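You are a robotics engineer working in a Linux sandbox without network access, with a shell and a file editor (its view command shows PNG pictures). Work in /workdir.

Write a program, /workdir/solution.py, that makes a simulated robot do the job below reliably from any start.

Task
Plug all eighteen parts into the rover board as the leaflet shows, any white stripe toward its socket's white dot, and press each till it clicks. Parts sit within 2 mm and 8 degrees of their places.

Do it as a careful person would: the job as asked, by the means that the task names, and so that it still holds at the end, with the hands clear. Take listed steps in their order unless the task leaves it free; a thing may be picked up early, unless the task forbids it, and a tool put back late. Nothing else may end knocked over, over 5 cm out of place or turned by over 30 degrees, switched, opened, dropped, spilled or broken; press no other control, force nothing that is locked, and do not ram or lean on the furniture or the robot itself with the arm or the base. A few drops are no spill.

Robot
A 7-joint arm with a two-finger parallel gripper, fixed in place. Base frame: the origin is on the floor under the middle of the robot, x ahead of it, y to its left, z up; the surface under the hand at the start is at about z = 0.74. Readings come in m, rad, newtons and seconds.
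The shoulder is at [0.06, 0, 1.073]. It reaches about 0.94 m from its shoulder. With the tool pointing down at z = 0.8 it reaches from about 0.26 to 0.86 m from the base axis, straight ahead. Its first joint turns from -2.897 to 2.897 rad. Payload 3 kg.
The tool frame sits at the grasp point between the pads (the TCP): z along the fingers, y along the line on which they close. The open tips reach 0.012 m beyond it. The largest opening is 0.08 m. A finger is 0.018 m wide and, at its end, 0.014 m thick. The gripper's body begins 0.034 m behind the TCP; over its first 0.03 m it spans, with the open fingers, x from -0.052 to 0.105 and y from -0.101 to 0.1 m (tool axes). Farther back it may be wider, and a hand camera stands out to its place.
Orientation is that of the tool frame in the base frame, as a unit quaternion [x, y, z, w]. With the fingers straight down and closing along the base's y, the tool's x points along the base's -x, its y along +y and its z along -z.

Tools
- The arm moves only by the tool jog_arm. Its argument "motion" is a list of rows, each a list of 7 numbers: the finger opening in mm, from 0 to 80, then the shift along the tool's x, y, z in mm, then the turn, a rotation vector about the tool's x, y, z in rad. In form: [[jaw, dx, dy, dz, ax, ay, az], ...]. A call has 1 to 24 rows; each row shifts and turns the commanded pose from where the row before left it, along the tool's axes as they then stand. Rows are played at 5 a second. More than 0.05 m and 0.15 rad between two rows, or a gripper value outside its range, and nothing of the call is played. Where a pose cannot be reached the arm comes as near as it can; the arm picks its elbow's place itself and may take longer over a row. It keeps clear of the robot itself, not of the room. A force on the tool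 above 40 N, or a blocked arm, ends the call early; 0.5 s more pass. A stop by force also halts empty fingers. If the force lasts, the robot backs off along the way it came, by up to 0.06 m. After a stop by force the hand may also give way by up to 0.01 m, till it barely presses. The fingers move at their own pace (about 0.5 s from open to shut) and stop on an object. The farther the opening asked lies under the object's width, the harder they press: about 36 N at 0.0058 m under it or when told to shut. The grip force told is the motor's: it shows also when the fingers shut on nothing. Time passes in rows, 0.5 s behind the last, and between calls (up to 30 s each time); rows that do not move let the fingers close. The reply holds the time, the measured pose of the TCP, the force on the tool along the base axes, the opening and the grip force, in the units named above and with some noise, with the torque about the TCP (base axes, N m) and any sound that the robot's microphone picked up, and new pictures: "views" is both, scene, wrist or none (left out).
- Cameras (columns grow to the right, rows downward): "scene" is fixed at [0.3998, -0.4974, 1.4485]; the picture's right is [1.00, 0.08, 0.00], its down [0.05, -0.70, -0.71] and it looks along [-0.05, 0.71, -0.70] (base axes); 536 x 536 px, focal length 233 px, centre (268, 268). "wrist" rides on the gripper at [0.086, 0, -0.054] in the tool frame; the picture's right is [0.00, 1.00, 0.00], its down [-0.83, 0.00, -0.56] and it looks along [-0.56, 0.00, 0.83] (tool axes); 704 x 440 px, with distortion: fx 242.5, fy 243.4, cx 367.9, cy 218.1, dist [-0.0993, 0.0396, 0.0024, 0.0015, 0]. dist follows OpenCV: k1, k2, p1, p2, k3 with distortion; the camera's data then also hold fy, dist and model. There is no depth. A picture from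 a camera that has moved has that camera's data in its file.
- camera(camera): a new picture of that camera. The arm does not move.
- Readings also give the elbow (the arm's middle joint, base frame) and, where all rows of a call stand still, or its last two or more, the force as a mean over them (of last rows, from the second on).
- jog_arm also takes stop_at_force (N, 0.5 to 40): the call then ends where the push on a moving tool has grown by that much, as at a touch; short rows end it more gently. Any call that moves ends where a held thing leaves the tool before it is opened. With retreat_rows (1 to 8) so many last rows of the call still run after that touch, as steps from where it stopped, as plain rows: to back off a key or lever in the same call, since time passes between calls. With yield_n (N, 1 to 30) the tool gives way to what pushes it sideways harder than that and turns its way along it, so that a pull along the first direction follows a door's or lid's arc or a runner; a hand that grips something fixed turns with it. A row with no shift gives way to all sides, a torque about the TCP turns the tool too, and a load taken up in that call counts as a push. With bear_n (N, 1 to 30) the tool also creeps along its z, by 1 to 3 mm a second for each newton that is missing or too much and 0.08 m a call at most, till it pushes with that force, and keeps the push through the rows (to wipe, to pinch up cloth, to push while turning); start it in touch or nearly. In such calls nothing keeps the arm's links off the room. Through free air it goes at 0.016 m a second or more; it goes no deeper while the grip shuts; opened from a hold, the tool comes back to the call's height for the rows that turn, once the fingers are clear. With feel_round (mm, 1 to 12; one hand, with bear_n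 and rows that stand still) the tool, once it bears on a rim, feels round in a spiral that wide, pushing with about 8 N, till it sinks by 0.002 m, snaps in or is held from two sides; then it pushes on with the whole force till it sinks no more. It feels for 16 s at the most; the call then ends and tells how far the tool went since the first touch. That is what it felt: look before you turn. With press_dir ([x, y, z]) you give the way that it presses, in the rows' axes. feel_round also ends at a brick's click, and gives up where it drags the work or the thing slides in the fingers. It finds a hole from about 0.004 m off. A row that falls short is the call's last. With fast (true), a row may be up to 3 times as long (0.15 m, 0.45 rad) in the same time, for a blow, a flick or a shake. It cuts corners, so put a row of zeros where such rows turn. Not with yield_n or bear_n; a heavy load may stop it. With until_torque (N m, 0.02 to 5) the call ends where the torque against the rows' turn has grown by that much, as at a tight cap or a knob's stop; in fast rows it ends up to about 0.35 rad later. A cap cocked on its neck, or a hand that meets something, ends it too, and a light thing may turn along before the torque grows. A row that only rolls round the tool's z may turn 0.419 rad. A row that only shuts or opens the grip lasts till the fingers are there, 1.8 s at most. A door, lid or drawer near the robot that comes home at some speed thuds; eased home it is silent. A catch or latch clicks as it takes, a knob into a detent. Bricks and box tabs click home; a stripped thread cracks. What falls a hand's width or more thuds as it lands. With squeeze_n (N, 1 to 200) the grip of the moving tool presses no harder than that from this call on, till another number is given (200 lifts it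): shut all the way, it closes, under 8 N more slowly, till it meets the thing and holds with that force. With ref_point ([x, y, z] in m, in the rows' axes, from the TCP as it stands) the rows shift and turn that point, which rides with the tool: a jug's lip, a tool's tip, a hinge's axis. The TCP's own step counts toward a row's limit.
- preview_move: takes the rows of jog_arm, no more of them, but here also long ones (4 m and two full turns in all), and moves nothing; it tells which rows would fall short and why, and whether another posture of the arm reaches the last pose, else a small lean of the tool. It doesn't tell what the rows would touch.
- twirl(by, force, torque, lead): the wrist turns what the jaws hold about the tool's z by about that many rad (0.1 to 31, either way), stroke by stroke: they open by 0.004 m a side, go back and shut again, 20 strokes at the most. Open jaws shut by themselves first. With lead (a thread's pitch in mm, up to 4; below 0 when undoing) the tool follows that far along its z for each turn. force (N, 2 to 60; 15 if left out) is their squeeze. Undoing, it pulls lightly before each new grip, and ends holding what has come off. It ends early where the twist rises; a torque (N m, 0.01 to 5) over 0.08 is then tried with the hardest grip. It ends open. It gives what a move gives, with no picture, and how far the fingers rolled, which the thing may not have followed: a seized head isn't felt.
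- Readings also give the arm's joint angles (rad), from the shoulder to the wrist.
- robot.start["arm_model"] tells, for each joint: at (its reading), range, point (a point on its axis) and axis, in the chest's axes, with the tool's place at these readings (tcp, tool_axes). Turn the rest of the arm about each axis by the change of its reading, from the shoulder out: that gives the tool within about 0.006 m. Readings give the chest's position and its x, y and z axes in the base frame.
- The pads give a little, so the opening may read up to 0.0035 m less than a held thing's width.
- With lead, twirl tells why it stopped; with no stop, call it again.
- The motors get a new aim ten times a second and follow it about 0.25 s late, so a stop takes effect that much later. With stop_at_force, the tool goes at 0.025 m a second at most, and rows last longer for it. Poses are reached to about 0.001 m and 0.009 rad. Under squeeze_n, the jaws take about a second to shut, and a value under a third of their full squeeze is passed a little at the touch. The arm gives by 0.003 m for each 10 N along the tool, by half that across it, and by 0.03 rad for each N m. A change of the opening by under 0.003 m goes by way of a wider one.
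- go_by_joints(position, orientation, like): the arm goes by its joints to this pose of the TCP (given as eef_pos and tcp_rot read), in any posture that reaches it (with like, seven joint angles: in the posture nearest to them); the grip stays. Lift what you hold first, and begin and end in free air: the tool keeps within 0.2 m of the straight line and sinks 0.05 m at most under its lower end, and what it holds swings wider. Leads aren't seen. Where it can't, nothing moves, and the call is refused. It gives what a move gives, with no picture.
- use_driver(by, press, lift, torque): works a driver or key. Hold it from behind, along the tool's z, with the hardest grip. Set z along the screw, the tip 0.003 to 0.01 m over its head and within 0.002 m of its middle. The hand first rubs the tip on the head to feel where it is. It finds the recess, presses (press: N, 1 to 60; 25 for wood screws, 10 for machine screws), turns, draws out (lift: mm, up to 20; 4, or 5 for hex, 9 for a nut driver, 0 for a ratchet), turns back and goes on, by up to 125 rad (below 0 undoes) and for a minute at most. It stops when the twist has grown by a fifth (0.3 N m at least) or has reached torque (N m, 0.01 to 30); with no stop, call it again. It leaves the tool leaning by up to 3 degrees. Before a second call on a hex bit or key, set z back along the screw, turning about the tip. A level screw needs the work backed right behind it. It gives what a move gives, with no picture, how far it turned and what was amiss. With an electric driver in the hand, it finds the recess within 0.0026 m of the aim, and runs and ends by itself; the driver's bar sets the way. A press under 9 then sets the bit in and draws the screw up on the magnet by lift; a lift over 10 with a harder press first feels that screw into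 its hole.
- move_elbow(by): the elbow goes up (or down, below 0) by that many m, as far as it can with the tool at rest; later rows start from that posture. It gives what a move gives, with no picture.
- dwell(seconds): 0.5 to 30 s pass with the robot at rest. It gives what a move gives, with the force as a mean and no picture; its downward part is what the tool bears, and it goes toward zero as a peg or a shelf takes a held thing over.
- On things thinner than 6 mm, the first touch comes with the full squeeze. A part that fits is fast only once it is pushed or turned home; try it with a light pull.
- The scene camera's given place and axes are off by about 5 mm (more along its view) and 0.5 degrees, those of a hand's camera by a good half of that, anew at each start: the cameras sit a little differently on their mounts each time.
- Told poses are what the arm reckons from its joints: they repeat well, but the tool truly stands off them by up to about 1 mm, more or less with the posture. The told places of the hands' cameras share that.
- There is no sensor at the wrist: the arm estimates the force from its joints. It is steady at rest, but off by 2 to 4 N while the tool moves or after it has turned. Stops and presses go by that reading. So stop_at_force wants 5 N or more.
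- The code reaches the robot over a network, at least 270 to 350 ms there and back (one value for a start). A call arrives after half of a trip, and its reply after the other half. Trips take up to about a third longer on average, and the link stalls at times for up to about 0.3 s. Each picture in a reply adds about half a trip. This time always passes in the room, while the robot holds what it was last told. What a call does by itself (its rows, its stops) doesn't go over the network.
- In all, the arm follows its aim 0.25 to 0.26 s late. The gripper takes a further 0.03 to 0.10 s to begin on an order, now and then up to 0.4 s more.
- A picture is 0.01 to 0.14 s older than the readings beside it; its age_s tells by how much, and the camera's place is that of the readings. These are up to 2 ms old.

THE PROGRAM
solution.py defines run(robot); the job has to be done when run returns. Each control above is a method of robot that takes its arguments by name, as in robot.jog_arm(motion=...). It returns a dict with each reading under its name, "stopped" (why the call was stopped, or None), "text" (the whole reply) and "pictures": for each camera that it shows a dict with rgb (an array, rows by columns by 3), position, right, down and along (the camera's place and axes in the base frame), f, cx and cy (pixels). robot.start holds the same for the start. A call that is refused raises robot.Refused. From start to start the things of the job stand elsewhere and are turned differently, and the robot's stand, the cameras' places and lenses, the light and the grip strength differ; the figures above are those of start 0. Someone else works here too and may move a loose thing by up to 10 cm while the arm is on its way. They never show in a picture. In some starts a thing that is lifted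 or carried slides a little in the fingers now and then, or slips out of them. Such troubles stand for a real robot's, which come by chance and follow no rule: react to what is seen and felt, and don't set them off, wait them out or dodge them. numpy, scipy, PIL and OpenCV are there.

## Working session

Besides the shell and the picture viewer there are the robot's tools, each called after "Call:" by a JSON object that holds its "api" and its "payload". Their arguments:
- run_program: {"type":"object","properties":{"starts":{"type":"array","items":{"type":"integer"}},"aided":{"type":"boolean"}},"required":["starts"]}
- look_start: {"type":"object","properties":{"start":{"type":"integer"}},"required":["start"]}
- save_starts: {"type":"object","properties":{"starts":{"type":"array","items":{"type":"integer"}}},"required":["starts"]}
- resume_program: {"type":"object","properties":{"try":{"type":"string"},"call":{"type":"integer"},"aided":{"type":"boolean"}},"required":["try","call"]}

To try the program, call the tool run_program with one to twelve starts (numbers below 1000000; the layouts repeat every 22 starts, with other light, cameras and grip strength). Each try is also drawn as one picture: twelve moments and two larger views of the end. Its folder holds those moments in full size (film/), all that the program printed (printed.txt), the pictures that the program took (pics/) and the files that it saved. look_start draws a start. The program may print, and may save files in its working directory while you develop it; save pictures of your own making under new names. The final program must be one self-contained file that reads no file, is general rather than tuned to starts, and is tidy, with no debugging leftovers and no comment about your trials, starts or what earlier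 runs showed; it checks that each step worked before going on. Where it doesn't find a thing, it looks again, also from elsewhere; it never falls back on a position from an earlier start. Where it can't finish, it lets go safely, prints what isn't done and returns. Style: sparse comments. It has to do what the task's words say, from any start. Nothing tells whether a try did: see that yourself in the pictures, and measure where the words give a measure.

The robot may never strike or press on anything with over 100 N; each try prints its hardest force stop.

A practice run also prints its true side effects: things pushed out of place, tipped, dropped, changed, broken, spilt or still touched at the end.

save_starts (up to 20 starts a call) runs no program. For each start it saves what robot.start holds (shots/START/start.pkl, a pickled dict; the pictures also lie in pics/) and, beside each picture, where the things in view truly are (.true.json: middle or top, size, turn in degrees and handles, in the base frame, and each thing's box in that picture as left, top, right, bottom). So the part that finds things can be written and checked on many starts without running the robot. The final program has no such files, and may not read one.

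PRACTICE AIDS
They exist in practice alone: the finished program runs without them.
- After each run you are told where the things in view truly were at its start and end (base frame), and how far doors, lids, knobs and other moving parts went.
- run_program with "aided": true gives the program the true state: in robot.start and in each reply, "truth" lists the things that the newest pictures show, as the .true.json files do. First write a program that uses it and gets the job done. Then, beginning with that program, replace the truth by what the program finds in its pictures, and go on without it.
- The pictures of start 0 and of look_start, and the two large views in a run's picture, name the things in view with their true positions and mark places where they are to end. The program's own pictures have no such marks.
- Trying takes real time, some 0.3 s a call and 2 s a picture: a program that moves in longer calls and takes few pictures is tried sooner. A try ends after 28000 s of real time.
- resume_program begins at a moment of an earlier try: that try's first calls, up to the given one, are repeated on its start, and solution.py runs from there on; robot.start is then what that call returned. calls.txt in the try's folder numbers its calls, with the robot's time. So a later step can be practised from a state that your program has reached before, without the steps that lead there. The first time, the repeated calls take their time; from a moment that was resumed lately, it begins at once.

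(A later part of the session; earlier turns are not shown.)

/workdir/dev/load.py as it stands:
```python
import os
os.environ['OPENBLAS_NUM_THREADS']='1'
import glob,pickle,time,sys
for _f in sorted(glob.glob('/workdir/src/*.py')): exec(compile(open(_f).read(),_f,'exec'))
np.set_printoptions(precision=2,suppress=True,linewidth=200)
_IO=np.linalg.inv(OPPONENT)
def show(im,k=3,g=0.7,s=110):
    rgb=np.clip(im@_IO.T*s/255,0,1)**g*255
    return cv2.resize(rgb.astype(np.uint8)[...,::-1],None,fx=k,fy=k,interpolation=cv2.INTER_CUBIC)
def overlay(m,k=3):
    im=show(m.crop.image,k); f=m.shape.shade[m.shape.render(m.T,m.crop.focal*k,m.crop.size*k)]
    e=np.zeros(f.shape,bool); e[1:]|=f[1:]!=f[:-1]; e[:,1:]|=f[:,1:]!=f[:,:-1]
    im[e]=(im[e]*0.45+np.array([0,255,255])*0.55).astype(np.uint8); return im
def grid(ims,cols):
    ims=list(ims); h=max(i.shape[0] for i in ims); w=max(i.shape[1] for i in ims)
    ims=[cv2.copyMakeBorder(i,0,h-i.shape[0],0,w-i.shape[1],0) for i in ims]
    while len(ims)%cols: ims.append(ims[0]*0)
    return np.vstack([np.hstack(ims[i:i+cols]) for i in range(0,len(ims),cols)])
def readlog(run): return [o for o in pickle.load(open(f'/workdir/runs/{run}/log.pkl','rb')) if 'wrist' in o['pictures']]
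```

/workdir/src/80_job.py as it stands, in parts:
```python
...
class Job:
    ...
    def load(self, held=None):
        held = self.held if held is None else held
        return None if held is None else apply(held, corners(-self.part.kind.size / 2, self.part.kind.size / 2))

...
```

```bash
cd /workdir; cut -c1-230 runs/012_start3/printed.txt
```

```text
[15 40s r37] calibrated 8 [468.3 489.  761.6] [ 1.4 -0.  -1.2  0.1 -0.   0.1]
[30 80s r136] survey 18 holder 0.31 [   5. -294.] [-384. -120.] [ 40.3 114.9] relay [ -66. -253.    8.] tilt 90 fit 0.79; relay [-204. -259.    8.] tilt 89 fit 0.79; motor driver [-213.  -81.    8.] tilt 90 fit 0.41; gyro [157. -8
[30 80s r136] ==== 7.5 A
[33 122s r153]  inspect [ 226. -277.    2.] brown fuse [ 227. -277.    2.] tilt 90 fit 0.99 truth d[-0.6 -0.5  0.8] tilt 90 18
[34 122s r155]  plan PLUG c4.4 axx slant 25 pick 65c goal 25 lv1 hold 0.27 -> [65. 61. 33.] tilt 0 
[35 131s r158]  DOUBT
[38 143s r167]  inspect [ 227. -277.    2.] brown fuse [ 227. -277.    3.] tilt 89 fit 0.94 truth d[-0.6 -0.6  0.4] tilt 90 18
[39 143s r168]  plan PLUG c4.0 axx slant 25 pick 64c goal 25 lv1 hold 0.30 -> [65. 61. 33.] tilt 0 
[49 166s r176]  picked w 18.3/18.4
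[51 175s r182]  hold fit 0.59 [ 0.   0.4 -0.8  0.5 -1.1 -0.6] w 18.3 truth d[-0.3  0.5 -0.8] tilt 1
[75 210s r200]  press True 7.9/0 7.0/2 6.2/4 6.0/5 5.7/7 5.1/9 4.9/9 4.2/11 4.2/12 2.3/10 1.5/10* 1.2/9 1.0/10 0.9/12 0.9/11 0.8/13 0.7/14 0.8/7 0.8/4 0.9/3 0.9/2 xy [0.6 0.1]
[77 213s r202]  seated 7.5 A True 1 1.10 1.07 [ 0.   0.4  0.2 -0.5 -0.3  0.5] truth d[-0.8  0.2 -0.1] tilt 0
[77 213s r202] ==== 10 A
[81 232s r211]  inspect [ 280. -124.    9.] red fuse [ 279. -124.   10.] tilt 1 fit 1.10 truth d[-0.8  0.3  0.3] tilt 0 17
[82 232s r212]  plan PLUG c0.4 axx slant 0 pick 1 goal 0 lv1 hold 0.76 -> [105.  61.  33.] tilt 0 
[92 254s r219]  picked w 18.3/18.4
[93 257s r222]  hold fit 0.60 [-0.1 -0.4 -0.5  0.   0.  -0.1] w 18.3 truth d[-0.8  0.7  0. ] tilt 1
[112 285s r235]  press True 7.1/0 6.7/1 5.7/3 5.2/4 4.7/7 4.4/8 4.3/8 3.5/8 3.5/9 3.0/10 2.8/11 0.7/10* 0.1/12 0.1/14 0.1/4 0.1/2 xy [0.2 0. ]
[114 289s r237]  seated 10 A True 1 0.98 0.93 [ 0.2 -0.3  0.9 -0.2  0.8 -0.5] truth d[-0.3  0.8 -0.1] tilt 0
[114 289s r237] ==== 15 A
[118 305s r249]  inspect [ -6. -96.  10.] blue fuse [ -6. -96.  10.] tilt 1 fit 1.02 truth d[-0.8  0.1  0.2] tilt 0 16
[119 305s r250]  plan PLUG c0.7 axx slant 5 pick 5 goal 5 lv1 hold 0.76 -> [85. 34. 33.] tilt 0 
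[128 325s r259]  picked w 18.3/18.4
[130 333s r265]  hold fit 0.64 [-0.   0.1 -1.3 -1.1  0.6  0.5] w 18.3 truth d[-0.2 -0.6 -0.4] tilt 1
[152 365s r284]  press True 7.1/0 6.3/0 5.7/2 5.5/3 5.0/5 4.4/8 4.3/8 3.6/10 3.4/10 1.3/8* 1.3/7 0.5/8 0.2/10 0.1/12 0.1/12 0.0/14 0.0/6 0.0/4 0.1/1 xy [ 0.6 -0.1]
[154 369s r287]  seated 15 A True 1 1.08 1.06 [-0.   1.1  1.2 -3.3  1.5 -0.7] 
[154 369s r287] ==== MOTOR 1
[158 386s r298]  inspect [185.  18.  10.] terminal plug [185.  17.  11.] tilt 1 fit 0.51 truth d[63.3 24.9 -4.8] tilt 90 15
[159 386s r299]  plan PLUG c0.0 axy slant 0 pick 1 goal 0 lv1 hold 0.72 -> [-105.   51.   34.] tilt 0 
[160 395s r302]  DOUBT
[164 409s r322]  inspect [185.  17.  11.] NOTHING 15
[168 437s r338]  inspect [287.   9.  11.] terminal plug [287.   9.  11.] tilt 0 fit 0.94 truth d[-1.4  0.1 -0.6] tilt 0 15
[169 437s r340]  plan PLUG c0.4 axy slant 0 pick 0 goal 0 lv1 hold 0.75 -> [-105.   51.   34.] tilt 0 
[179 461s r355]  picked w 12.5/12.5
[180 466s r361]  hold fit 0.37 [ 0.1  0.6  0.7 -0.5  1.1  0.2] w 12.5 truth d[-0.4  0.6 -0.2] tilt 1
[202 498s r392]  press True 7.7/0 6.5/0 5.8/2 4.8/4 4.7/5 4.3/7 4.0/8 3.5/8 3.1/9 3.0/10 2.6/11 2.5/12 0.1/10* 0.1/10 -0.4/10 -0.4/12 -0.5/14 -0.5/8 -0.5/2 xy [-0.7  0.2]
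[204 502s r397]  seated MOTOR 1 True 1 0.82 0.60 [ 0.7 -0.7  0.9  0.  -1.   0.5] truth d[-1.2 -0.1 -0.7] tilt 1
[204 502s r397] ==== MOTOR 2
[207 513s r409]  inspect [ -51. -103.   13.] terminal plug [ -50. -103.   14.] tilt 52 fit 0.92 truth d[-0.9  0.7 -1.1] tilt 51 14
[208 513s r412]  plan move c4.2 axy slant 15 pick 29 goal 15c lv1 hold 0.79 -> [-172.  -29.   10.] tilt 0 levelled
[217 534s r426]  picked w 12.5/12.5
[218 537s r431]  hold fit 0.33 [ 0.  -0.   0.1 -1.9  1.8 -0. ] w 12.5 truth d[-0.3  0.6 -0.7] tilt 4
[225 548s r440]  let go 24.6/0 23.7/-0 23.2/2 23.1/3 23.0/7
[230 563s r456]  inspect [-172.  -28.   11.] terminal plug [-171.  -28.   11.] tilt 0 fit 0.91 truth d[-0.7  0.  -0.7] tilt 0 14
[231 563s r457]  plan PLUG c0.0 axy slant 0 pick 0 goal 0 lv1 hold 0.75 -> [-63.  51.  34.] tilt 0 
[240 580s r468]  picked w 12.5/12.5
[241 585s r474]  hold fit 0.37 [ 0.2  0.4  0.5 -1.   0.6  0.2] w 12.5 truth d[-0.2  1.  -0. ] tilt 0
[266 622s r507]  press True 7.9/0 6.3/2 5.9/3 5.1/6 4.9/7 4.6/8 4.4/9 3.7/9 3.5/9 2.7/10 2.6/10 2.2/12 2.2/12 0.0/10* -0.1/10 -0.4/12 -0.5/11 -0.5/13 -0.5/14 -0.5/7 -0.5/3 -0.5/2 xy [-0.4  0.2]
[268 625s r511]  seated MOTOR 2 True 1 0.82 0.62 [ 0.5 -0.7  1.1  0.3 -0.6  0.4] truth d[-1.  -0.6 -0.7] tilt 1
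[268 625s r511] ==== MOTOR 3
[272 641s r525]  inspect [  37. -264.   10.] terminal plug [  37. -265.   10.] tilt 0 fit 0.94 truth d[-1.3  0.1 -0.5] tilt 0 13
[273 641s r526]  plan PLUG c0.0 axy slant 0 pick 0 goal 0 lv1 hold 0.75 -> [-21.  51.  34.] tilt 0 
[281 659s r538]  picked w 12.5/12.5
[282 662s r543]  hold fit 0.34 [ 0.   0.2 -0.2 -0.1  0.4  0.5] w 12.5 truth d[-0.9 -0.4 -0.5] tilt 0
[305 696s r571]  press True 7.2/0 6.8/2 5.8/3 5.6/4 5.2/6 4.7/7 4.6/8 3.9/9 3.7/10 3.3/11 3.2/11 0.8/8* 0.7/8 0.4/9 0.4/10 0.4/12 0.4/14 0.4/6 0.4/4 0.4/2 xy [ 0.2 -0.1]
[307 699s r574]  seated MOTOR 3 True 1 0.73 0.60 [ 1.  -0.1  1.1 -0.3 -0.3  0.2] truth d[-1.1  0.3 -0.7] tilt 0
[307 699s r574] ==== MOTOR 4
[311 715s r588]  inspect [249.  41.   7.] terminal plug [249.  42.   7.] tilt 90 fit 1.05 truth d[-0.7  0.6 -0.7] tilt 90 12
[312 715s r592]  plan move c4.5 axx slant 50 pick 40 goal 50c lv1 hold 0.50 -> [-274. -215.   11.] tilt 5 
[321 737s r605]  picked w 22.2/22.5
[322 745s r614]  hold fit 0.62 [-0.  -0.1 -0.3 -0.4 -0.3 -0. ] w 22.2 truth d[-0.4  0.9 -0.3] tilt 5
[329 756s r623]  let go 22.5/-0 21.2/-0 20.2/0 19.7/2 19.7/6
[336 779s r642]  inspect [-274. -215.   11.] terminal plug [-273. -215.   11.] tilt 1 fit 1.00 truth d[-0.5  0.4 -0.7] tilt 0 12
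[337 779s r643]  plan PLUG c0.7 axy slant 5 pick 6 goal 5 lv1 hold 0.76 -> [21. 51. 34.] tilt 0 
[346 799s r655]  picked w 12.5/12.5
[348 807s r663]  hold fit 0.34 [-0.  -0.  -0.6 -0.8 -0.9 -0.5] w 12.5 truth d[ 0.3 -0.6 -1.3] tilt 1
[370 839s r690]  press True 7.8/0 7.0/1 6.1/4 6.0/5 5.9/6 5.7/7 5.3/8 4.5/9 4.1/10 2.2/10 2.1/8* 1.9/10 0.9/9 0.9/12 0.9/12 0.9/14 0.9/8 0.9/3 0.9/1 xy [0.9 0.2]
[372 843s r694]  seated MOTOR 4 True 1 0.81 0.55 [-1.   0.2  1.2 -0.2  1.4 -0.6] truth d[-0.4  0.7 -0.7] tilt 0
[372 843s r694] ==== DRIVE 1
[376 860s r709]  inspect [-237.   56.   11.] motor driver [-237.   56.   11.] tilt 4 fit 0.56 truth d[-0.6 -0.7  0.1] tilt 0 11
[377 860s r710]  plan PLUG c0.3 axy slant 5 pick 7c goal 5c lv1 hold 0.59 -> [-105.    0.   35.] tilt 0 
[385 878s r721]  picked w 15.6/16.0
[386 881s r726]  hold fit 0.20 [ 0.   0.2 -1.1  4.5  0.   0.3] w 15.6 truth d[-0.7  0.6 -0.7] tilt 4
[408 914s r755]  press True 7.8/0 6.9/0 6.3/1 5.5/3 5.2/5 4.8/7 3.9/8 3.9/9 3.5/9 3.3/10 2.7/12 0.9/10* 0.0/9 -0.5/10 -0.4/11 -0.6/12 -0.6/6 -0.6/3 -0.6/1 xy [ 0.3 -0.2]
[410 918s r759]  seated DRIVE 1 True 1 0.54 0.38 [ 1.1 -0.   0.4 -0.2  1.3  0.9] truth d[-1.1  0.1 -1.1] tilt 0
[410 918s r759] ==== DRIVE 2
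[414 934s r773]  inspect [  89. -211.   21.] motor driver [  89. -212.   21.] tilt 1 fit 0.56 truth d[-0.5  0.2 -0.1] tilt 0 10
[415 934s r774]  plan PLUG c0.4 axx slant 0 pick 1 goal 0 lv1 hold 0.59 -> [-63.   0.  35.] tilt 0 
[425 957s r788]  picked w 20.3/20.6
[426 962s r793]    ! None ['heard: thud, thud'] [-39.5 -33.   64.5] [ 2.1 -2.6  1. ]
[427 965s r797]  hold fit 0.48 [ 0.1  0.5  3.4 -1.1 29.7  1.3] w 19.9 truth d[-0.8  1.9  2. ] tilt 27
[452 1002s r828]  press False 7.6/0 6.2/1 5.7/3 5.4/5 5.3/7 2.0/2 1.6/2 0.5/3 -0.5/4 -0.7/7 -0.8/8 -0.8/8 -0.8/9 -0.9/11 -0.9/14 -0.9/14 -0.9/16 -1.0/19 -0.8/8 -0.7/4 -0.6/3 -0.5/0 xy [ 2.  -0.4]
[454 1006s r833]  hold fit 0.40 [ 0.1 -0.1  0.4 -0.1 -0.  -0.1] w 19.9 truth d[0.  3.  0.9] tilt 2
[466 1024s r848]  press False 7.6/0 6.7/1 5.3/1 4.5/0 3.5/1 2.1/1 0.4/2 -0.7/2 -1.8/2 xy [1.1 0.2]
[468 1028s r853]  hold fit 0.37 [ 0.1  0.3 -0.6  0.1  0.1 -0.1] w 19.9 truth d[-0.8  2.8  0.6] tilt 2
[483 1051s r871]  press True 7.5/0 6.7/1 5.6/0 5.3/1 4.4/3 3.9/5 3.0/6 2.7/6 1.6/8 0.3/7* -0.9/7 -1.0/1 xy [ 0.3 -0.1]
[485 1054s r875]  seated DRIVE 2 True 1 0.49 0.32 [ 0.1  1.1 -0.  -2.9 -0.7 -1. ] truth d[-0.4  0.5 -0.1] tilt 2
[485 1054s r875] ==== DRIVE 3
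[489 1072s r891]  inspect [-213.  -81.    8.] motor driver [-213.  -81.    8.] tilt 92 fit 0.58 truth d[-0.7  0.2 -0.3] tilt 90 9
[490 1072s r896]  plan move c3.2 axx slant 60 pick 32c goal 60 lv1 hold 0.62 -> [119. -29.  33.] tilt 0 
[498 1094s r907]  picked w 20.3/20.6
[500 1104s r918]  hold fit 0.33 [-0.1 -0.1 -2.  -0.1  1.8  0.2] w 20.3 truth d[-1.6 -0.3 -1.3] tilt 1
[501 1107s r920]    ! stopped in row 4: the force on the tool changed by as much as was asked; the commanded pose now lies on the row's line, as far along as the tool got [] [127.7 -29.1  57.2] [-0.1 -1.7  6.7]
[502 1108s r922]    ! None ['heard: thud'] [127.5 -28.3  54.5] [-0.9 -1.4 32.6]
[503 1109s r923]    ! stopped in row 2: the force on the tool passed its limit at 54 N (the readings are from after the stop); the commanded pose is now the measured one [] [126.8 -27.3  54.4] [ 0.6 -0.3  4. ]
[503 1109s r923]  let go 90.2/-2 61.7/-4 57.2/7 54.5/33 54.4/4
[510 1133s r954]  inspect [121. -27.  49.] motor driver [120. -27.  59.] tilt 4 fit 0.58 truth d[-0.5  0.2 -0.3] tilt 4 9
[511 1133s r960]  plan PLUG c0.0 axy slant 0 pick 4 goal 0 lv1 hold 0.58 -> [-21.   0.  35.] tilt 0 
[521 1165s r975]  picked w 15.2/16.0
[522 1170s r981]  hold fit 0.32 [ 0.   0.4  0.5 -0.2  0.8  0.4] w 15.2 truth d[-0.1 -0.1  0.7] tilt 1
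[540 1196s r1004]  press True 7.5/0 6.8/-0 5.9/2 4.9/3 4.7/5 4.2/6 3.2/7 2.8/8 2.7/9 1.1/8 0.3/8* -0.2/7 -1.1/8 -1.1/4 -1.1/1 xy [-0.3 -0.1]
[542 1200s r1008]  seated DRIVE 3 True 1 0.59 0.45 [ 0.4  0.2  0.2 -0.5 -0.6  0.5] truth d[-1.1  0.5 -1.1] tilt 1
[542 1200s r1008] ==== DRIVE 4
[545 1213s r1020]    ! None ['heard: thud'] [  71.  -108.5   55.9] [-0.3  0.4 -1.2]
[546 1216s r1042]  inspect [  72. -102.    8.] NOTHING 9
[550 1252s r1086]  inspect [86.  8. 49.] NOTHING 8
[553 1284s r1124]  inspect [84. 29. 41.] NOTHING 7
[557 1316s r1159]  inspect [105.  77.  22.] NOTHING 7
[560 1342s r1197]  inspect [58.  7. 15.] NOTHING 7
[563 1375s r1246]  inspect [53. 84. 11.] NOTHING 6
[578 1437s r1362] survey 4 holder 0.31 [   5. -294.] [-384. -120.] [ 40.3 114.9] gyro [157. -83.   8.] tilt 169 fit 0.54 MISSING Counter({'relay': 2, 'motor driver': 1, 'buzzer': 1})
[593 1501s r1487] survey 4 holder 0.31 [   5. -294.] [-384. -120.] [ 40.3 114.9] gyro [157. -83.   8.] tilt 169 fit 0.54 MISSING Counter({'relay': 2, 'motor driver': 1, 'buzzer': 1})
[608 1567s r1611] survey 4 holder 0.31 [   5. -294.] [-384. -120.] [ 40.3 114.9] gyro [157. -83.   8.] tilt 169 fit 0.54 MISSING Counter({'relay': 2, 'motor driver': 1, 'buzzer': 1})
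[608 1567s r1611] ==== K1
[623 1632s r1722] survey 5 holder 0.31 [   5. -294.] [-384. -120.] [ 40.3 114.9] gyro [157. -83.   8.] tilt 169 fit 0.54; terminal plug [-55.  70.  10.] tilt 4 fit 0.34 MISSING Counter({'relay': 2, 'motor driver': 1, 'buzzer': 1})
[638 1696s r1847] survey 5 holder 0.31 [   5. -294.] [-384. -120.] [ 40.3 114.9] gyro [157. -83.   8.] tilt 169 fit 0.54; red fuse [ 34. 106.   7.] tilt 109 fit 0.37 MISSING Counter({'relay': 2, 'motor driver': 1, 'buzzer': 1})
[653 1762s r1964] survey 4 holder 0.31 [   5. -294.] [-384. -120.] [ 40.3 114.9] gyro [157. -83.   8.] tilt 169 fit 0.54 MISSING Counter({'relay': 2, 'motor driver': 1, 'buzzer': 1})
[653 1762s r1964] ==== K2
[668 1828s r2089] survey 5 holder 0.31 [   5. -294.] [-384. -120.] [ 40.3 114.9] gyro [157. -83.   8.] tilt 169 fit 0.54; terminal plug [-55.  70.  10.] tilt 3 fit 0.34 MISSING Counter({'relay': 2, 'motor driver': 1, 'buzzer': 1})
[683 1892s r2218] survey 4 holder 0.31 [   5. -294.] [-384. -120.] [ 40.3 114.9] gyro [157. -83.   8.] tilt 169 fit 0.54 MISSING Counter({'relay': 2, 'motor driver': 1, 'buzzer': 1})
[698 1958s r2328] survey 4 holder 0.31 [   5. -294.] [-384. -120.] [ 40.3 114.9] gyro [157. -83.   8.] tilt 169 fit 0.54 MISSING Counter({'relay': 2, 'motor driver': 1, 'buzzer': 1})
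[698 1958s r2328] ==== BUZZER
[713 2023s r2449] survey 4 holder 0.31 [   5. -294.] [-384. -120.] [ 40.3 114.9] gyro [157. -83.   8.] tilt 169 fit 0.54 MISSING Counter({'relay': 2, 'motor driver': 1, 'buzzer': 1})
[728 2088s r2555] survey 4 holder 0.31 [   5. -294.] [-384. -120.] [ 40.3 114.9] gyro [157. -83.   8.] tilt 169 fit 0.54 MISSING Counter({'relay': 2, 'motor driver': 1, 'buzzer': 1})
[743 2153s r2643] survey 4 holder 0.31 [   5. -294.] [-384. -120.] [ 40.3 114.9] gyro [157. -83.   8.] tilt 169 fit 0.54 MISSING Counter({'relay': 2, 'motor driver': 1, 'buzzer': 1})
[743 2153s r2643] ==== MCU
[746 2195s r2660]  inspect [ -24. -290.   16.] controller [ -23. -291.   16.] tilt 8 fit 0.76 truth d[-0.2 -0.4 -0.2] tilt 7 4
[747 2195s r2662]  plan PLUG c0.1 axy slant 0 pick 8c goal 0 lv1 hold 0.55 -> [-91. -50.  32.] tilt 0 
[756 2220s r2669]  picked w 18.3/18.6
[757 2224s r2672]  hold fit 0.47 [ 0.1  0.7  0.  -1.2  0.3  0.1] w 18.3 truth d[-0.5  0.2 -0.1] tilt 1
[775 2250s r2683]  press True 7.3/0 6.3/0 5.8/2 4.8/3 4.6/4 4.3/6 3.8/8 3.4/8 3.2/8 2.3/10 2.2/10 0.2/7* -0.7/9 -0.7/3 -0.7/2 xy [-0.1  0.3]
[777 2254s r2685]  seated MCU True 1 0.85 0.59 [ 0.9 -0.5  0.5  1.1 -0.5  0.2] truth d[-0.7 -0.2 -0.4] tilt 1
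[777 2254s r2685] ==== GYRO
[781 2271s r2695]  inspect [157. -83.   8.] gyro [157. -84.   8.] tilt 169 fit 0.69 truth d[-1.2  0.2 -0.6] tilt 169 3
[782 2271s r2702]  plan move c21.4 axy slant 140 pick 51 goal 50c lv1 hold 0.34 -> [-292. -215.   10.] tilt 90 
[791 2301s r2710]  picked w 16.4/16.6
[792 2307s r2713]    ! stopped in row 18: the arm was blocked; the commanded pose is now the measured one [] [-234.9 -211.8   61.2] [ 0.1 -3.   2.8]
GYRO: the arm was stopped on its way
[793 2309s r2716]  let go 15.4/2 15.4/2 50.1/2 61.2/3 69.7/-0
[794 2312s r2717]    ! None ['heard: thud'] [-235.7 -210.8   69.7] [-0.4 -2.5  0.3]
[796 2317s r2720]    ! None ['out of reach, approached as far as the arm can: row 6 (row 6: joint 5, 6 at its end (1 is at the shoulder); short by 0.009 m and 0.122 rad)'] [-238.5 -191.4  122.9] [ 1.6 -2.2  1.1]
[797 2319s r2721]    ! None ['out of reach, approached as far as the arm can: row 3 (row 3: joint 5, 6 at its end (1 is at the shoulder); short by 0.005 m and 0.087 rad)'] [-238.9 -191.5  123.2] [ 0.3 -1.9  0.4]
[798 2320s r2722]    ! None ['out of reach, approached as far as the arm can: row 3 (row 3: joint 5, 6 at its end (1 is at the shoulder); short by 0.008 m and 0.105 rad)'] [-237.8 -190.7  123.6] [-1.5 -1.   1. ]
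[799 2322s r2723]    ! None ['out of reach, approached as far as the arm can: row 3 (row 3: joint 5, 6 at its end (1 is at the shoulder); short by 0.005 m and 0.105 rad)'] [-238.  -190.8  123.6] [-0.9 -1.   1.3]
[800 2323s r2724]    ! None ['out of reach, approached as far as the arm can: row 3 (row 3: joint 5, 6 at its end (1 is at the shoulder); short by 0.004 m and 0.07 rad)'] [-237.6 -192.3  122.6] [-0.5 -2.8  1.3]
[801 2325s r2725]    ! None ['out of reach, approached as far as the arm can: row 3 (row 3: joint 5, 6 at its end (1 is at the shoulder); short by 0.005 m and 0.087 rad)'] [-238.4 -192.4  123.4] [-1.4 -2.7  1.4]
[802 2327s r2727]    ! None ['out of reach, approached as far as the arm can: row 3 (row 3: joint 5, 6 at its end (1 is at the shoulder); short by 0.003 m and 0.07 rad)'] [-239.  -194.6  122.6] [ 0.5 -1.3  3.3]
[803 2328s r2728]    ! None ['out of reach, approached as far as the arm can: row 1 (row 1: joint 5, 6 at its end (1 is at the shoulder); short by 0.002 m and 0.087 rad)'] [-237.8 -194.3  123. ] [ 0.3 -2.3  2.1]
[804 2329s r2729]    ! None ['out of reach, approached as far as the arm can: row 1 (row 1: joint 5, 6 at its end (1 is at the shoulder); short by 0.002 m and 0.087 rad)'] [-237.1 -195.3  121.8] [ 0.9 -2.4  2.1]
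Traceback (most recent call last):
  File "solution.py", line 1656, in run
    job.work()
    ~~~~~~~~^^
  File "solution.py", line 1646, in work
    self.fill(socket)
    ~~~~~~~~~^^^^^^^^
  File "solution.py", line 1677, in g
    r=f(self,*a,**k)
  File "solution.py", line 1610, in fill
    part = self.seek(kind)
  File "solution.py", line 1424, in seek
    part = self.inspect(old.at)
  File "solution.py", line 1677, in g
    r=f(self,*a,**k)
  File "solution.py", line 1401, in inspect
    bench.update(pictures, spot, 65)
    ~~~~~~~~~~~~^^^^^^^^^^^^^^^^^^^^
  File "solution.py", line 1009, in update
    spots, clutter = self.blobs(pictures, lo, hi)
                     ~~~~~~~~~~^^^^^^^^^^^^^^^^^^
  File "solution.py", line 998, in blobs
    big = cv2.dilate(cv2.morphologyEx(np.uint8(strange > 0.5), cv2.MORPH_OPEN, np.ones((int(36 / step),) * 2)), disc(2)) > 0
                     ~~~~~~~~~~~~~~~~^^^^^^^^^^^^^^^^^^^^^^^^^^^^^^^^^^^^^^^^^^^^^^^^^^^^^^^^^^^^^^^^^^^^^^^^^
cv2.error: OpenCV(4.12.0) :-1: error: (-5:Bad argument) in function 'morphologyEx'
> Overload resolution failed:
>  - src is not a numpy array, neither a scalar
>  - Expected Ptr<cv::UMat> for argument 'src'
```

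```bash
cd /workdir; sed -n 2p runs/012_start3/printed.txt; ls runs/012_start3/film runs/012_start3/pics | head -40; sed -n 415,430p runs/012_start3/calls.txt | cut -c1-400; ls runs/012_start3/log | tr '\n' ' ' | cut -c1-1500
```

```text
[30 80s r136] survey 18 holder 0.31 [   5. -294.] [-384. -120.] [ 40.3 114.9] relay [ -66. -253.    8.] tilt 90 fit 0.79; relay [-204. -259.    8.] tilt 89 fit 0.79; motor driver [-213.  -81.    8.] tilt 90 fit 0.41; gyro [157. -83.   7.] tilt 169 fit 0.58; brown fuse [ 226. -277.    2.] tilt 91 fit 0.90; motor driver [  72. -102.    8.] tilt 93 fit 0.44; terminal plug [ -51. -103.   13.] tilt 52 fit 0.85 MISSING Counter()
runs/012_start3/film:
00_0s.png
01_62s.png
02_140s.png
03_233s.png
04_358s.png
05_555s.png
06_766s.png
07_1051s.png
08_1306s.png
09_1632s.png
10_1927s.png
11_2330s.png

runs/012_start3/pics:
000_scene.json
000_scene.png
000_wrist.json
000_wrist.png
001_wrist.json
001_wrist.png
004_wrist.json
004_wrist.png
007_wrist.json
007_wrist.png
010_wrist.json
010_wrist.png
012_wrist.json
012_wrist.png
015_wrist.json
015_wrist.png
017_wrist.json
017_wrist.png
020_wrist.json
020_wrist.png
021_wrist.json
021_wrist.png
023_wrist.json
023_wrist.png
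024_wrist.json
415 936.5 s preview_move
416 942.1 s jog_arm
417 944.0 s jog_arm
418 946.3 s jog_arm
419 947.6 s jog_arm
420 948.9 s jog_arm
421 950.1 s jog_arm
422 951.3 s jog_arm
423 953.3 s jog_arm
424 954.8 s jog_arm
425 957.0 s jog_arm
426 962.6 s jog_arm
427 965.0 s jog_arm
428 968.2 s jog_arm
429 969.6 s jog_arm
430 971.0 s jog_arm
0001.pkl 0003.pkl 0005.pkl 0007.pkl 0009.pkl 0011.pkl 0013.pkl 0015.pkl 0016.pkl 0017.pkl 0018.pkl 0019.pkl 0020.pkl 0021.pkl 0022.pkl 0023.pkl 0024.pkl 0025.pkl 0026.pkl 0027.pkl 0028.pkl 0029.pkl 0030.pkl 0031.pkl 0032.pkl 0033.pkl 0035.pkl 0036.pkl 0037.pkl 0038.pkl 0041.pkl 0051.pkl 0077.pkl 0078.pkl 0079.pkl 0081.pkl 0084.pkl 0093.pkl 0114.pkl 0115.pkl 0116.pkl 0118.pkl 0120.pkl 0130.pkl 0154.pkl 0155.pkl 0156.pkl 0158.pkl 0160.pkl 0161.pkl 0162.pkl 0164.pkl 0165.pkl 0166.pkl 0168.pkl 0171.pkl 0180.pkl 0204.pkl 0205.pkl 0206.pkl 0207.pkl 0209.pkl 0218.pkl 0227.pkl 0228.pkl 0229.pkl 0230.pkl 0232.pkl 0241.pkl 0268.pkl 0269.pkl 0270.pkl 0272.pkl 0274.pkl 0282.pkl 0307.pkl 0308.pkl 0309.pkl 0311.pkl 0314.pkl 0322.pkl 0331.pkl 0333.pkl 0334.pkl 0336.pkl 0338.pkl 0348.pkl 0372.pkl 0374.pkl 0375.pkl 0376.pkl 0378.pkl 0386.pkl 0410.pkl 0411.pkl 0412.pkl 0414.pkl 0417.pkl 0427.pkl 0454.pkl 0468.pkl 0485.pkl 0486.pkl 0487.pkl 0489.pkl 0491.pkl 0500.pkl 0505.pkl 0507.pkl 0508.pkl 0510.pkl 0513.pkl 0522.pkl 0542.pkl 0543.pkl 0544.pkl 0546.pkl 0547.pkl 0548.pkl 0550.pkl 0551.pkl 0552.pkl 0553.pkl 0554.pkl 0556.pkl 0557.pkl 0558.pkl 0559.pkl 0560.pkl 0561.pkl 0562.pkl 0563.pkl 0564.pkl 0565.pkl 0566.pkl 0567.pkl 0568.pkl 0569.pkl 0570.pkl 0571.pkl 0572.pkl 0573.pkl 0574.pkl 0575.pkl 0576.pkl 0577.pkl 0578.pkl 0579.pkl 0580.pkl 0581.pkl 0582.pkl 0583.pkl 0584.pkl 0585.pkl 0586.pkl 0587.pkl 0588.pkl 0589.pkl 0590.pkl 0591.pkl 0592.pkl 0593.pkl 0594.pkl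 0595.pkl 0596.pkl 0597.pkl 0598.p
```

View /workdir/runs/012_start3/film.png

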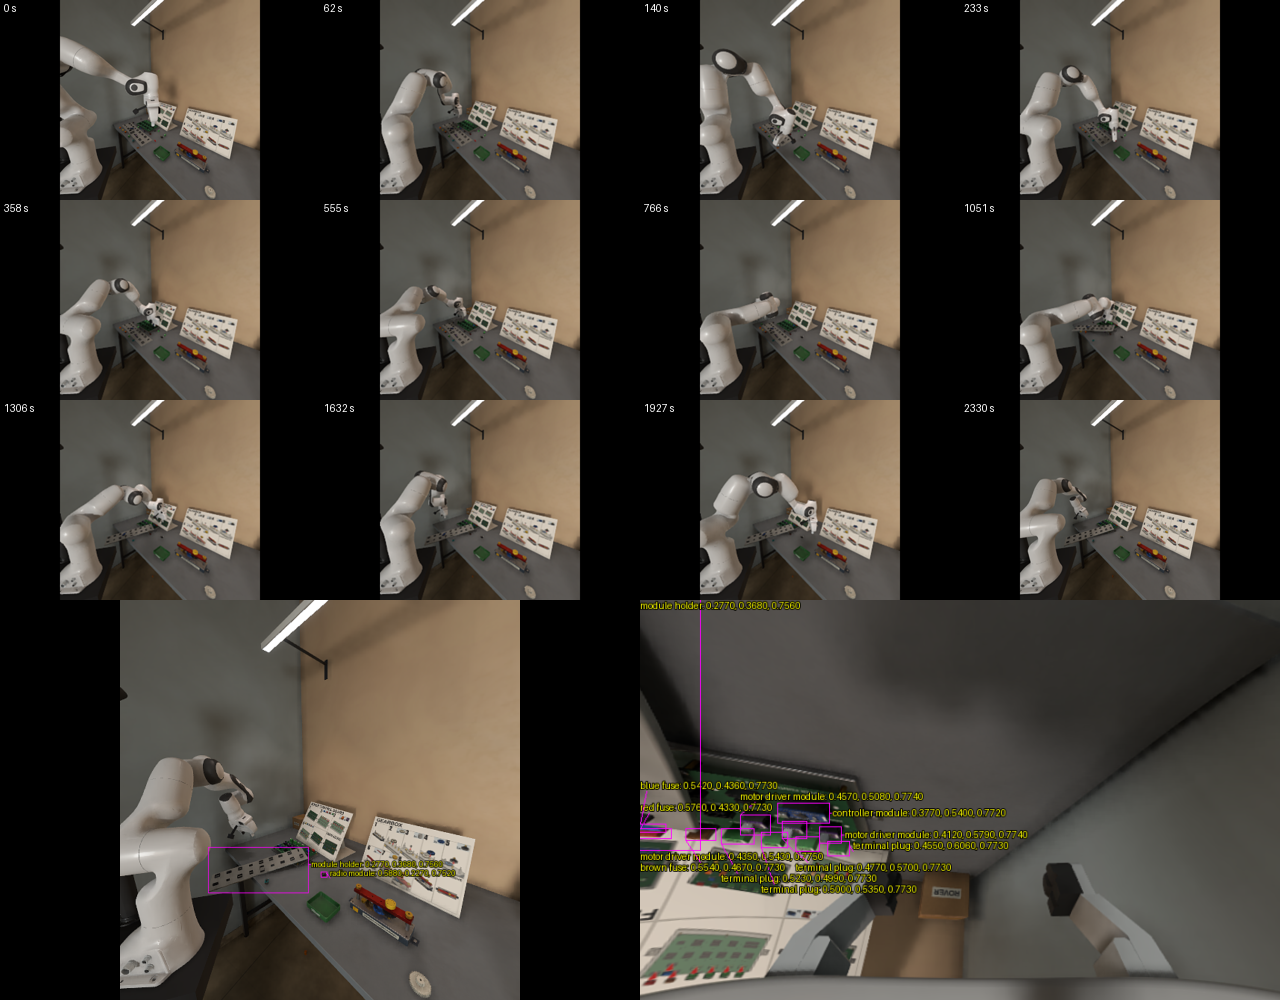

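```bash
cd /workdir/dev; cat > v.py <<'E'
from load import *
run=sys.argv[1]; ims=[]
for c in sys.argv[2:]:
    o=pickle.load(open(f'/workdir/runs/{run}/log/{int(c):04d}.pkl','rb'))
    im=cv2.imdecode(o['pictures']['wrist']['rgb'],1)[...,::-1].copy()
    im=(np.clip(im/np.percentile(im,98),0,1)**.7*255).astype(np.uint8)
    cv2.putText(im,c,(5,20),0,.7,(0,255,255),2); ims.append(im)
cv2.imwrite('/tmp/v.jpg',grid(ims,2))
E
python3 v.py 012_start3 411 412 414 417 427 454; cd ..; cut -c1-200 runs/012_start16/printed.txt | grep -v "^.*press" | head -120
```

```text
[15 41s r36] calibrated 8 [504.8 526.  761.4] [-0.1 -0.1 -3.9  0.1 -0.2  0.1]
[30 80s r133] survey 18 holder 0.32 [   5. -294.] [-384. -120.] [ 77.6 122.8] terminal plug [ 46. -99.  12.] tilt 24 fit 0.78; red fuse [ 143. -193.   16.] tilt 9 fit 0.79; controller [-179. -204.   1
[30 80s r133] ==== 7.5 A
[33 121s r149]  inspect [ -94. -175.   15.] brown fuse [ -94. -175.   17.] tilt 1 fit 0.89 truth d[ 0.3 -0.4  0.4] tilt 0 18
[34 121s r150]  plan PLUG c0.0 axy slant 0 pick 1 goal 0 lv1 hold 0.74 -> [65. 61. 33.] tilt 0 
[43 141s r158]  picked w 4.6/5.0
[44 145s r161]  hold fit 0.01 [-0.  -0.3  0.1  0.8 -0.2 -0.5] w 4.6 truth d[ 0.6 -1.8  0.3] tilt 2
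[64 176s r178]  seated 7.5 A True 1 1.02 1.00 [ 0.4  0.2  0.4 -0.7  3.1 -0.6] truth d[-0.2 -0.9  0.1] tilt 1
[64 176s r178] ==== 10 A
[68 192s r190]  inspect [ 143. -193.   16.] red fuse [ 142. -194.   17.] tilt 8 fit 0.92 truth d[ 0.5 -0.6 -0.1] tilt 7 17
[69 192s r192]  plan PLUG c0.0 axy slant 0 pick 8c goal 0 lv1 hold 0.74 -> [105.  61.  33.] tilt 0 
[77 215s r200]  picked w 4.6/5.0
[78 218s r203]  hold fit 0.07 [-0.  -0.2 -0.3  0.6  0.6 -0.3] w 4.6 truth d[ 0.7 -1.1  0.8] tilt 1
[99 250s r217]  seated 10 A True 1 0.99 0.94 [ 0.4  0.4  0.2 -2.7  2.9  1.2] truth d[-0.2 -1.1  0.1] tilt 1
[99 250s r217] ==== 15 A
[103 266s r227]  inspect [  89. -215.   15.] blue fuse [  89. -215.   17.] tilt 1 fit 0.93 truth d[ 0.  -1.2  0.4] tilt 0 16
[104 266s r228]  plan PLUG c0.0 axy slant 0 pick 1 goal 0 lv1 hold 0.74 -> [85. 34. 33.] tilt 0 
[112 284s r234]  picked w 4.6/5.0
[113 288s r237]  hold fit 0.06 [-0.   0.5  0.2 -2.5  0.7  0.9] w 4.6 truth d[-2.1 -0.2  0.1] tilt 2
[137 325s r257]  seated 15 A True 1 1.00 0.94 [ 0.2 -0.1  0.3 -0.2  3.2  0.9] truth d[-0.8 -1.5  0.1] tilt 1
[137 325s r257] ==== MOTOR 1
[140 336s r267]  inspect [175. -80.   9.] terminal plug [175. -81.  10.] tilt 0 fit 0.79 truth d[-0.1 -1.5 -0.4] tilt 0 15
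[141 336s r269]  plan PLUG c0.4 axx slant 0 pick 0 goal 0 lv1 hold 0.78 -> [-105.   51.   34.] tilt 0 
[149 355s r277]  picked w 22.1/22.5
[151 363s r282]  hold fit 0.60 [ 0.1  0.4  0.3  0.8 -1.3  0.2] w 22.1 truth d[ 0.3 -0.2  0.9] tilt 1
[173 397s r301]  seated MOTOR 1 True 1 0.91 0.74 [-0.5  0.7  0.8 -0.1  0.   0.4] truth d[-1.1 -1.9 -0.5] tilt 0
[173 397s r301] ==== MOTOR 2
[177 414s r313]  inspect [ 46. -99.  12.] terminal plug [ 45. -98.  12.] tilt 3 fit 0.82 truth d[ 0.6 -0.9 -0.5] tilt 3 14
[178 414s r314]  plan PLUG c1.5 axx slant 5 pick 3 goal 5 lv0 hold 0.67 -> [-63.  51.  34.] tilt 0 
[182 427s r319]    ! stopped in row 2: the force on the tool changed by as much as was asked; the commanded pose now lies on the row's line, as far along as the tool got [] [  46.2 -102.3   33.1] [-1.
MOTOR 2: something is in the way
[187 445s r333]  inspect [  -6. -270.   10.] terminal plug [  -6. -270.   11.] tilt 1 fit 0.91 truth d[ 0.2 -1.3 -0.7] tilt 0 14
[188 445s r334]  plan PLUG c1.1 axx slant 0 pick 1 goal 0 lv0 hold 0.78 -> [-63.  51.  34.] tilt 0 
[197 463s r346]  picked w 22.1/22.5
[199 471s r355]  hold fit 0.49 [0.2 0.2 1.5 0.3 0.9 0.2] w 22.1 truth d[-0.  -0.1  1. ] tilt 1
[219 502s r384]  seated MOTOR 2 True 1 0.75 0.65 [-0.3  0.8  0.7 -2.4  0.   0.4] truth d[-0.4 -1.5  0.5] tilt 3
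[219 502s r384] ==== MOTOR 3
[222 515s r398]  inspect [ 326. -227.   10.] terminal plug [ 326. -227.   11.] tilt 1 fit 0.81 truth d[-0.2 -0.8 -0.8] tilt 0 13
[223 515s r399]  plan PLUG c0.0 axy slant 0 pick 1 goal 0 lv1 hold 0.75 -> [-21.  51.  34.] tilt 0 
[233 538s r413]  picked w 12.0/12.5
[234 542s r420]  hold fit 0.33 [-0.  -0.6 -0.3  0.6  1.3 -0.4] w 12.0 truth d[-0.9 -1.2 -0. ] tilt 1
[259 580s r454]  seated MOTOR 3 True 1 0.81 0.63 [-0.6 -0.3  0.  -0.5  1.   0.1] truth d[-1.  -1.5 -0.5] tilt 0
[259 580s r454] ==== MOTOR 4
[263 595s r467]  inspect [ 45. -98.  12.] terminal plug [ 45. -98.  12.] tilt 3 fit 0.82 truth d[ 0.6 -0.9 -0.6] tilt 3 12
[264 595s r468]  plan PLUG c1.8 axx slant 20 pick 17 goal 20 lv0 hold 0.70 -> [21. 51. 34.] tilt 0 
[267 606s r476]    ! stopped in row 6: the force on the tool changed by as much as was asked; the commanded pose now lies on the row's line, as far along as the tool got [] [ 44.3 -99.1  34.9] [0.  0.
[268 608s r477]    ! stopped in row 3: the force on the tool changed by as much as was asked; the commanded pose now lies on the row's line, as far along as the tool got [] [ 44.4 -99.2  34.8] [-1.1 -
MOTOR 4: something is in the way
[272 621s r490]  inspect [ 45. -98.  12.] terminal plug [ 45. -98.  11.] tilt 3 fit 0.77 truth d[ 0.6 -0.8 -0.2] tilt 3 12
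[273 621s r491]  plan PLUG c2.4 axx slant 5 pick 8c goal 5c lv0 hold 0.66 -> [21. 51. 34.] tilt 0 
[276 630s r497]    ! stopped in row 2: the force on the tool changed by as much as was asked; the commanded pose now lies on the row's line, as far along as the tool got [] [  47.  -102.9   32. ] [-1.
MOTOR 4: something is in the way
[281 648s r511]  inspect [ 45. -98.  11.] terminal plug [ 45. -98.  12.] tilt 4 fit 0.75 truth d[ 0.4 -1.  -0.8] tilt 3 12
[282 648s r513]  plan PLUG c2.5 axx slant 5 pick 3 goal 5c lv0 hold 0.67 -> [21. 51. 34.] tilt 0 
[285 663s r521]    ! stopped in row 6: the force on the tool changed by as much as was asked; the commanded pose now lies on the row's line, as far along as the tool got [] [  46.1 -101.6   33.2] [-0.
[287 665s r523]    ! stopped in row 2: the force on the tool changed by as much as was asked; the commanded pose now lies on the row's line, as far along as the tool got [] [  46.2 -101.4   33. ] [-1.
MOTOR 4: something is in the way
[291 681s r538]  inspect [ 45. -98.  12.] terminal plug [ 45. -98.  12.] tilt 4 fit 0.79 truth d[ 0.5 -1.  -0.8] tilt 3 12
[292 681s r539]  plan PLUG c2.0 axx slant 5 pick 3 goal 5 lv0 hold 0.67 -> [21. 51. 34.] tilt 0 
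[294 691s r544]    ! stopped in row 6: the force on the tool changed by as much as was asked; the commanded pose now lies on the row's line, as far along as the tool got [] [  46.7 -102.1   33.9] [-0.
[296 693s r546]    ! stopped in row 2: the force on the tool changed by as much as was asked; the commanded pose now lies on the row's line, as far along as the tool got [] [  46.3 -102.1   33. ] [ 0.
MOTOR 4: something is in the way
[301 710s r559]  inspect [ 45. -98.  12.] terminal plug [ 45. -98.  12.] tilt 3 fit 0.78 truth d[ 0.5 -0.9 -0.6] tilt 3 12
[302 710s r560]  plan PLUG c2.1 axx slant 5 pick 3 goal 5c lv0 hold 0.67 -> [21. 51. 34.] tilt 0 
[305 724s r568]    ! stopped in row 5: the force on the tool changed by as much as was asked; the commanded pose now lies on the row's line, as far along as the tool got [] [  47.1 -101.7   33.4] [-0.
[306 726s r569]    ! stopped in row 2: the force on the tool changed by as much as was asked; the commanded pose now lies on the row's line, as far along as the tool got [] [  47.3 -101.8   33.5] [-0.
MOTOR 4: something is in the way
[311 745s r585]  inspect [ 45. -98.  12.] terminal plug [ 45. -98.  12.] tilt 3 fit 0.82 truth d[ 0.5 -1.  -0.6] tilt 3 12
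[312 745s r586]  plan PLUG c1.8 axx slant 20 pick 17 goal 20 lv0 hold 0.70 -> [21. 51. 34.] tilt 0 
[315 757s r592]    ! stopped in row 6: the force on the tool changed by as much as was asked; the commanded pose now lies on the row's line, as far along as the tool got [] [ 44.4 -99.5  34.8] [-0.6 -
[316 759s r593]    ! stopped in row 3: the force on the tool changed by as much as was asked; the commanded pose now lies on the row's line, as far along as the tool got [] [ 44.4 -99.5  34.6] [-0.7 -
MOTOR 4: something is in the way
[321 776s r607]  inspect [ 45. -98.  12.] terminal plug [ 45. -98.  11.] tilt 3 fit 0.81 truth d[ 0.5 -1.  -0.4] tilt 3 12
[322 776s r608]  plan PLUG c2.2 axx slant 20 pick 18 goal 20 lv0 hold 0.70 -> [21. 51. 34.] tilt 0 
[325 786s r614]    ! stopped in row 2: the force on the tool changed by as much as was asked; the commanded pose now lies on the row's line, as far along as the tool got [] [  44.6 -100.7   31.8] [-2.
MOTOR 4: something is in the way
[330 804s r629]  inspect [ 45. -98.  11.] terminal plug [ 45. -98.  11.] tilt 3 fit 0.77 truth d[ 0.4 -1.  -0.4] tilt 3 12
[331 804s r630]  plan PLUG c2.7 axx slant 25 pick 23c goal 25c lv0 hold 0.71 -> [21. 51. 34.] tilt 0 
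[334 818s r638]    ! stopped in row 6: the force on the tool changed by as much as was asked; the commanded pose now lies on the row's line, as far along as the tool got [] [ 44.8 -96.8  34.8] [ 0.5 -
[335 820s r639]    ! stopped in row 3: the force on the tool changed by as much as was asked; the commanded pose now lies on the row's line, as far along as the tool got [] [ 44.5 -97.1  34.7] [-0.3 -
MOTOR 4: something is in the way
[339 834s r651]  inspect [ 45. -98.  11.] terminal plug [ 45. -98.  11.] tilt 3 fit 0.88 truth d[ 0.4 -1.1 -0.4] tilt 3 12
[340 834s r652]  plan PLUG c2.3 axx slant 0 pick 3 goal 0 lv0 hold 0.66 -> [21. 51. 34.] tilt 0 
[343 848s r659]    ! stopped in row 6: the force on the tool changed by as much as was asked; the commanded pose now lies on the row's line, as far along as the tool got [] [  46.9 -102.6   32.8] [-0.
[345 850s r661]    ! stopped in row 2: the force on the tool changed by as much as was asked; the commanded pose now lies on the row's line, as far along as the tool got [] [  47.  -102.3   32.6] [ 0.
MOTOR 4: something is in the way
[350 870s r676]  inspect [ 45. -98.  11.] terminal plug [ 45. -98.  12.] tilt 3 fit 0.80 truth d[ 0.4 -1.  -0.6] tilt 3 12
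[351 870s r677]  plan PLUG c2.0 axx slant 20 pick 18 goal 20 lv0 hold 0.70 -> [21. 51. 34.] tilt 0 
[354 881s r683]    ! stopped in row 6: the force on the tool changed by as much as was asked; the commanded pose now lies on the row's line, as far along as the tool got [] [  44.5 -100.3   33.6] [-0.
[355 883s r684]    ! stopped in row 2: the force on the tool changed by as much as was asked; the commanded pose now lies on the row's line, as far along as the tool got [] [  44.5 -100.2   33.6] [-0.
MOTOR 4: something is in the way
[360 900s r697]  inspect [ 45. -98.  11.] terminal plug [ 45. -98.  11.] tilt 3 fit 0.81 truth d[ 0.4 -1.  -0.5] tilt 3 12
[361 900s r698]  plan PLUG c2.0 axx slant 20 pick 18 goal 20 lv0 hold 0.70 -> [21. 51. 34.] tilt 0 
[363 909s r703]    ! stopped in row 6: the force on the tool changed by as much as was asked; the commanded pose now lies on the row's line, as far along as the tool got [] [ 45.1 -99.4  34.7] [-1.7 -
[364 910s r703]    ! stopped in row 3: the force on the tool changed by as much as was asked; the commanded pose now lies on the row's line, as far along as the tool got [] [ 45.1 -99.4  34.7] [0.1 0.
MOTOR 4: something is in the way
[368 923s r715]  inspect [ 45. -98.  11.] terminal plug [ 45. -98.  11.] tilt 4 fit 0.78 truth d[ 0.4 -0.8 -0.4] tilt 3 12
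[369 923s r716]  plan PLUG c2.5 axx slant 5 pick 8c goal 5c lv0 hold 0.66 -> [21. 51. 34.] tilt 0 
[372 932s r721]    ! stopped in row 2: the force on the tool changed by as much as was asked; the commanded pose now lies on the row's line, as far along as the tool got [] [  47.3 -102.7   31.8] [-1.
MOTOR 4: something is in the way
[376 945s r732]  inspect [ 45. -98.  12.] terminal plug [ 45. -98.  11.] tilt 3 fit 0.80 truth d[ 0.3 -1.  -0.3] tilt 3 12
[377 945s r734]  plan PLUG c2.0 axx slant 5 pick 3 goal 5 lv0 hold 0.67 -> [21. 51. 34.] tilt 0 
[379 953s r738]    ! stopped in row 6: the force on the tool changed by as much as was asked; the commanded pose now lies on the row's line, as far along as the tool got [] [  47.  -101.6   33.7] [-0.
[380 955s r739]    ! stopped in row 3: the force on the tool changed by as much as was asked; the commanded pose now lies on the row's line, as far along as the tool got [] [  47.1 -101.7   33.5] [ 0.
MOTOR 4: something is in the way
[384 968s r751]  inspect [ 45. -98.  11.] terminal plug [ 45. -98.  11.] tilt 3 fit 0.79 truth d[ 0.6 -0.9 -0.3] tilt 3 12
[385 968s r752]  plan PLUG c2.2 axx slant 20 pick 17 goal 20 lv0 hold 0.70 -> [21. 51. 34.] tilt 0 
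[387 976s r756]    ! stopped in row 6: the force on the tool changed by as much as was asked; the commanded pose now lies on the row's line, as far along as the tool got [] [ 44.5 -99.6  35.1] [-1.1 -
[388 978s r757]    ! stopped in row 3: the force on the tool changed by as much as was asked; the commanded pose now lies on the row's line, as far along as the tool got [] [ 44.5 -99.6  34.9] [-0.7 -
MOTOR 4: something is in the way
[389 980s r758] ==== DRIVE 1
[393 995s r772]  inspect [-20. -96.  16.] motor driver [-20. -97.  16.] tilt 17 fit 0.66 truth d[-0.1 -1.3 -0.2] tilt 17 13
[394 995s r774]  plan PLUG c0.1 axy slant 0 pick 17c goal 0 lv1 hold 0.54 -> [-105.    0.   35.] tilt 0 
[404 1021s r788]  picked w 15.1/16.0
[405 1025s r794]  hold fit 0.26 [-0.  -0.5 -0.4 -0.2  0.1  0.6] w 15.1 truth d[-0.4 -1.1 -0.8] tilt 1
[432 1067s r831]  seated DRIVE 1 True 1 0.65 0.54 [ 0.4 -0.4 -0.2 -0.   1.7  0.7] truth d[-0.2 -2.2 -1. ] tilt 1
[432 1067s r831] ==== DRIVE 2
[436 1083s r845]  inspect [-259. -125.   18.] motor driver [-258. -125.   18.] tilt 2 fit 0.57 truth d[ 0.4 -2.  -0.3] tilt 0 12
[437 1083s r846]  plan PLUG c0.0 axy slant 0 pick 2 goal 0 lv1 hold 0.58 -> [-63.  -0.  35.] tilt 0 
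[446 1102s r858]  picked w 15.1/16.0
```

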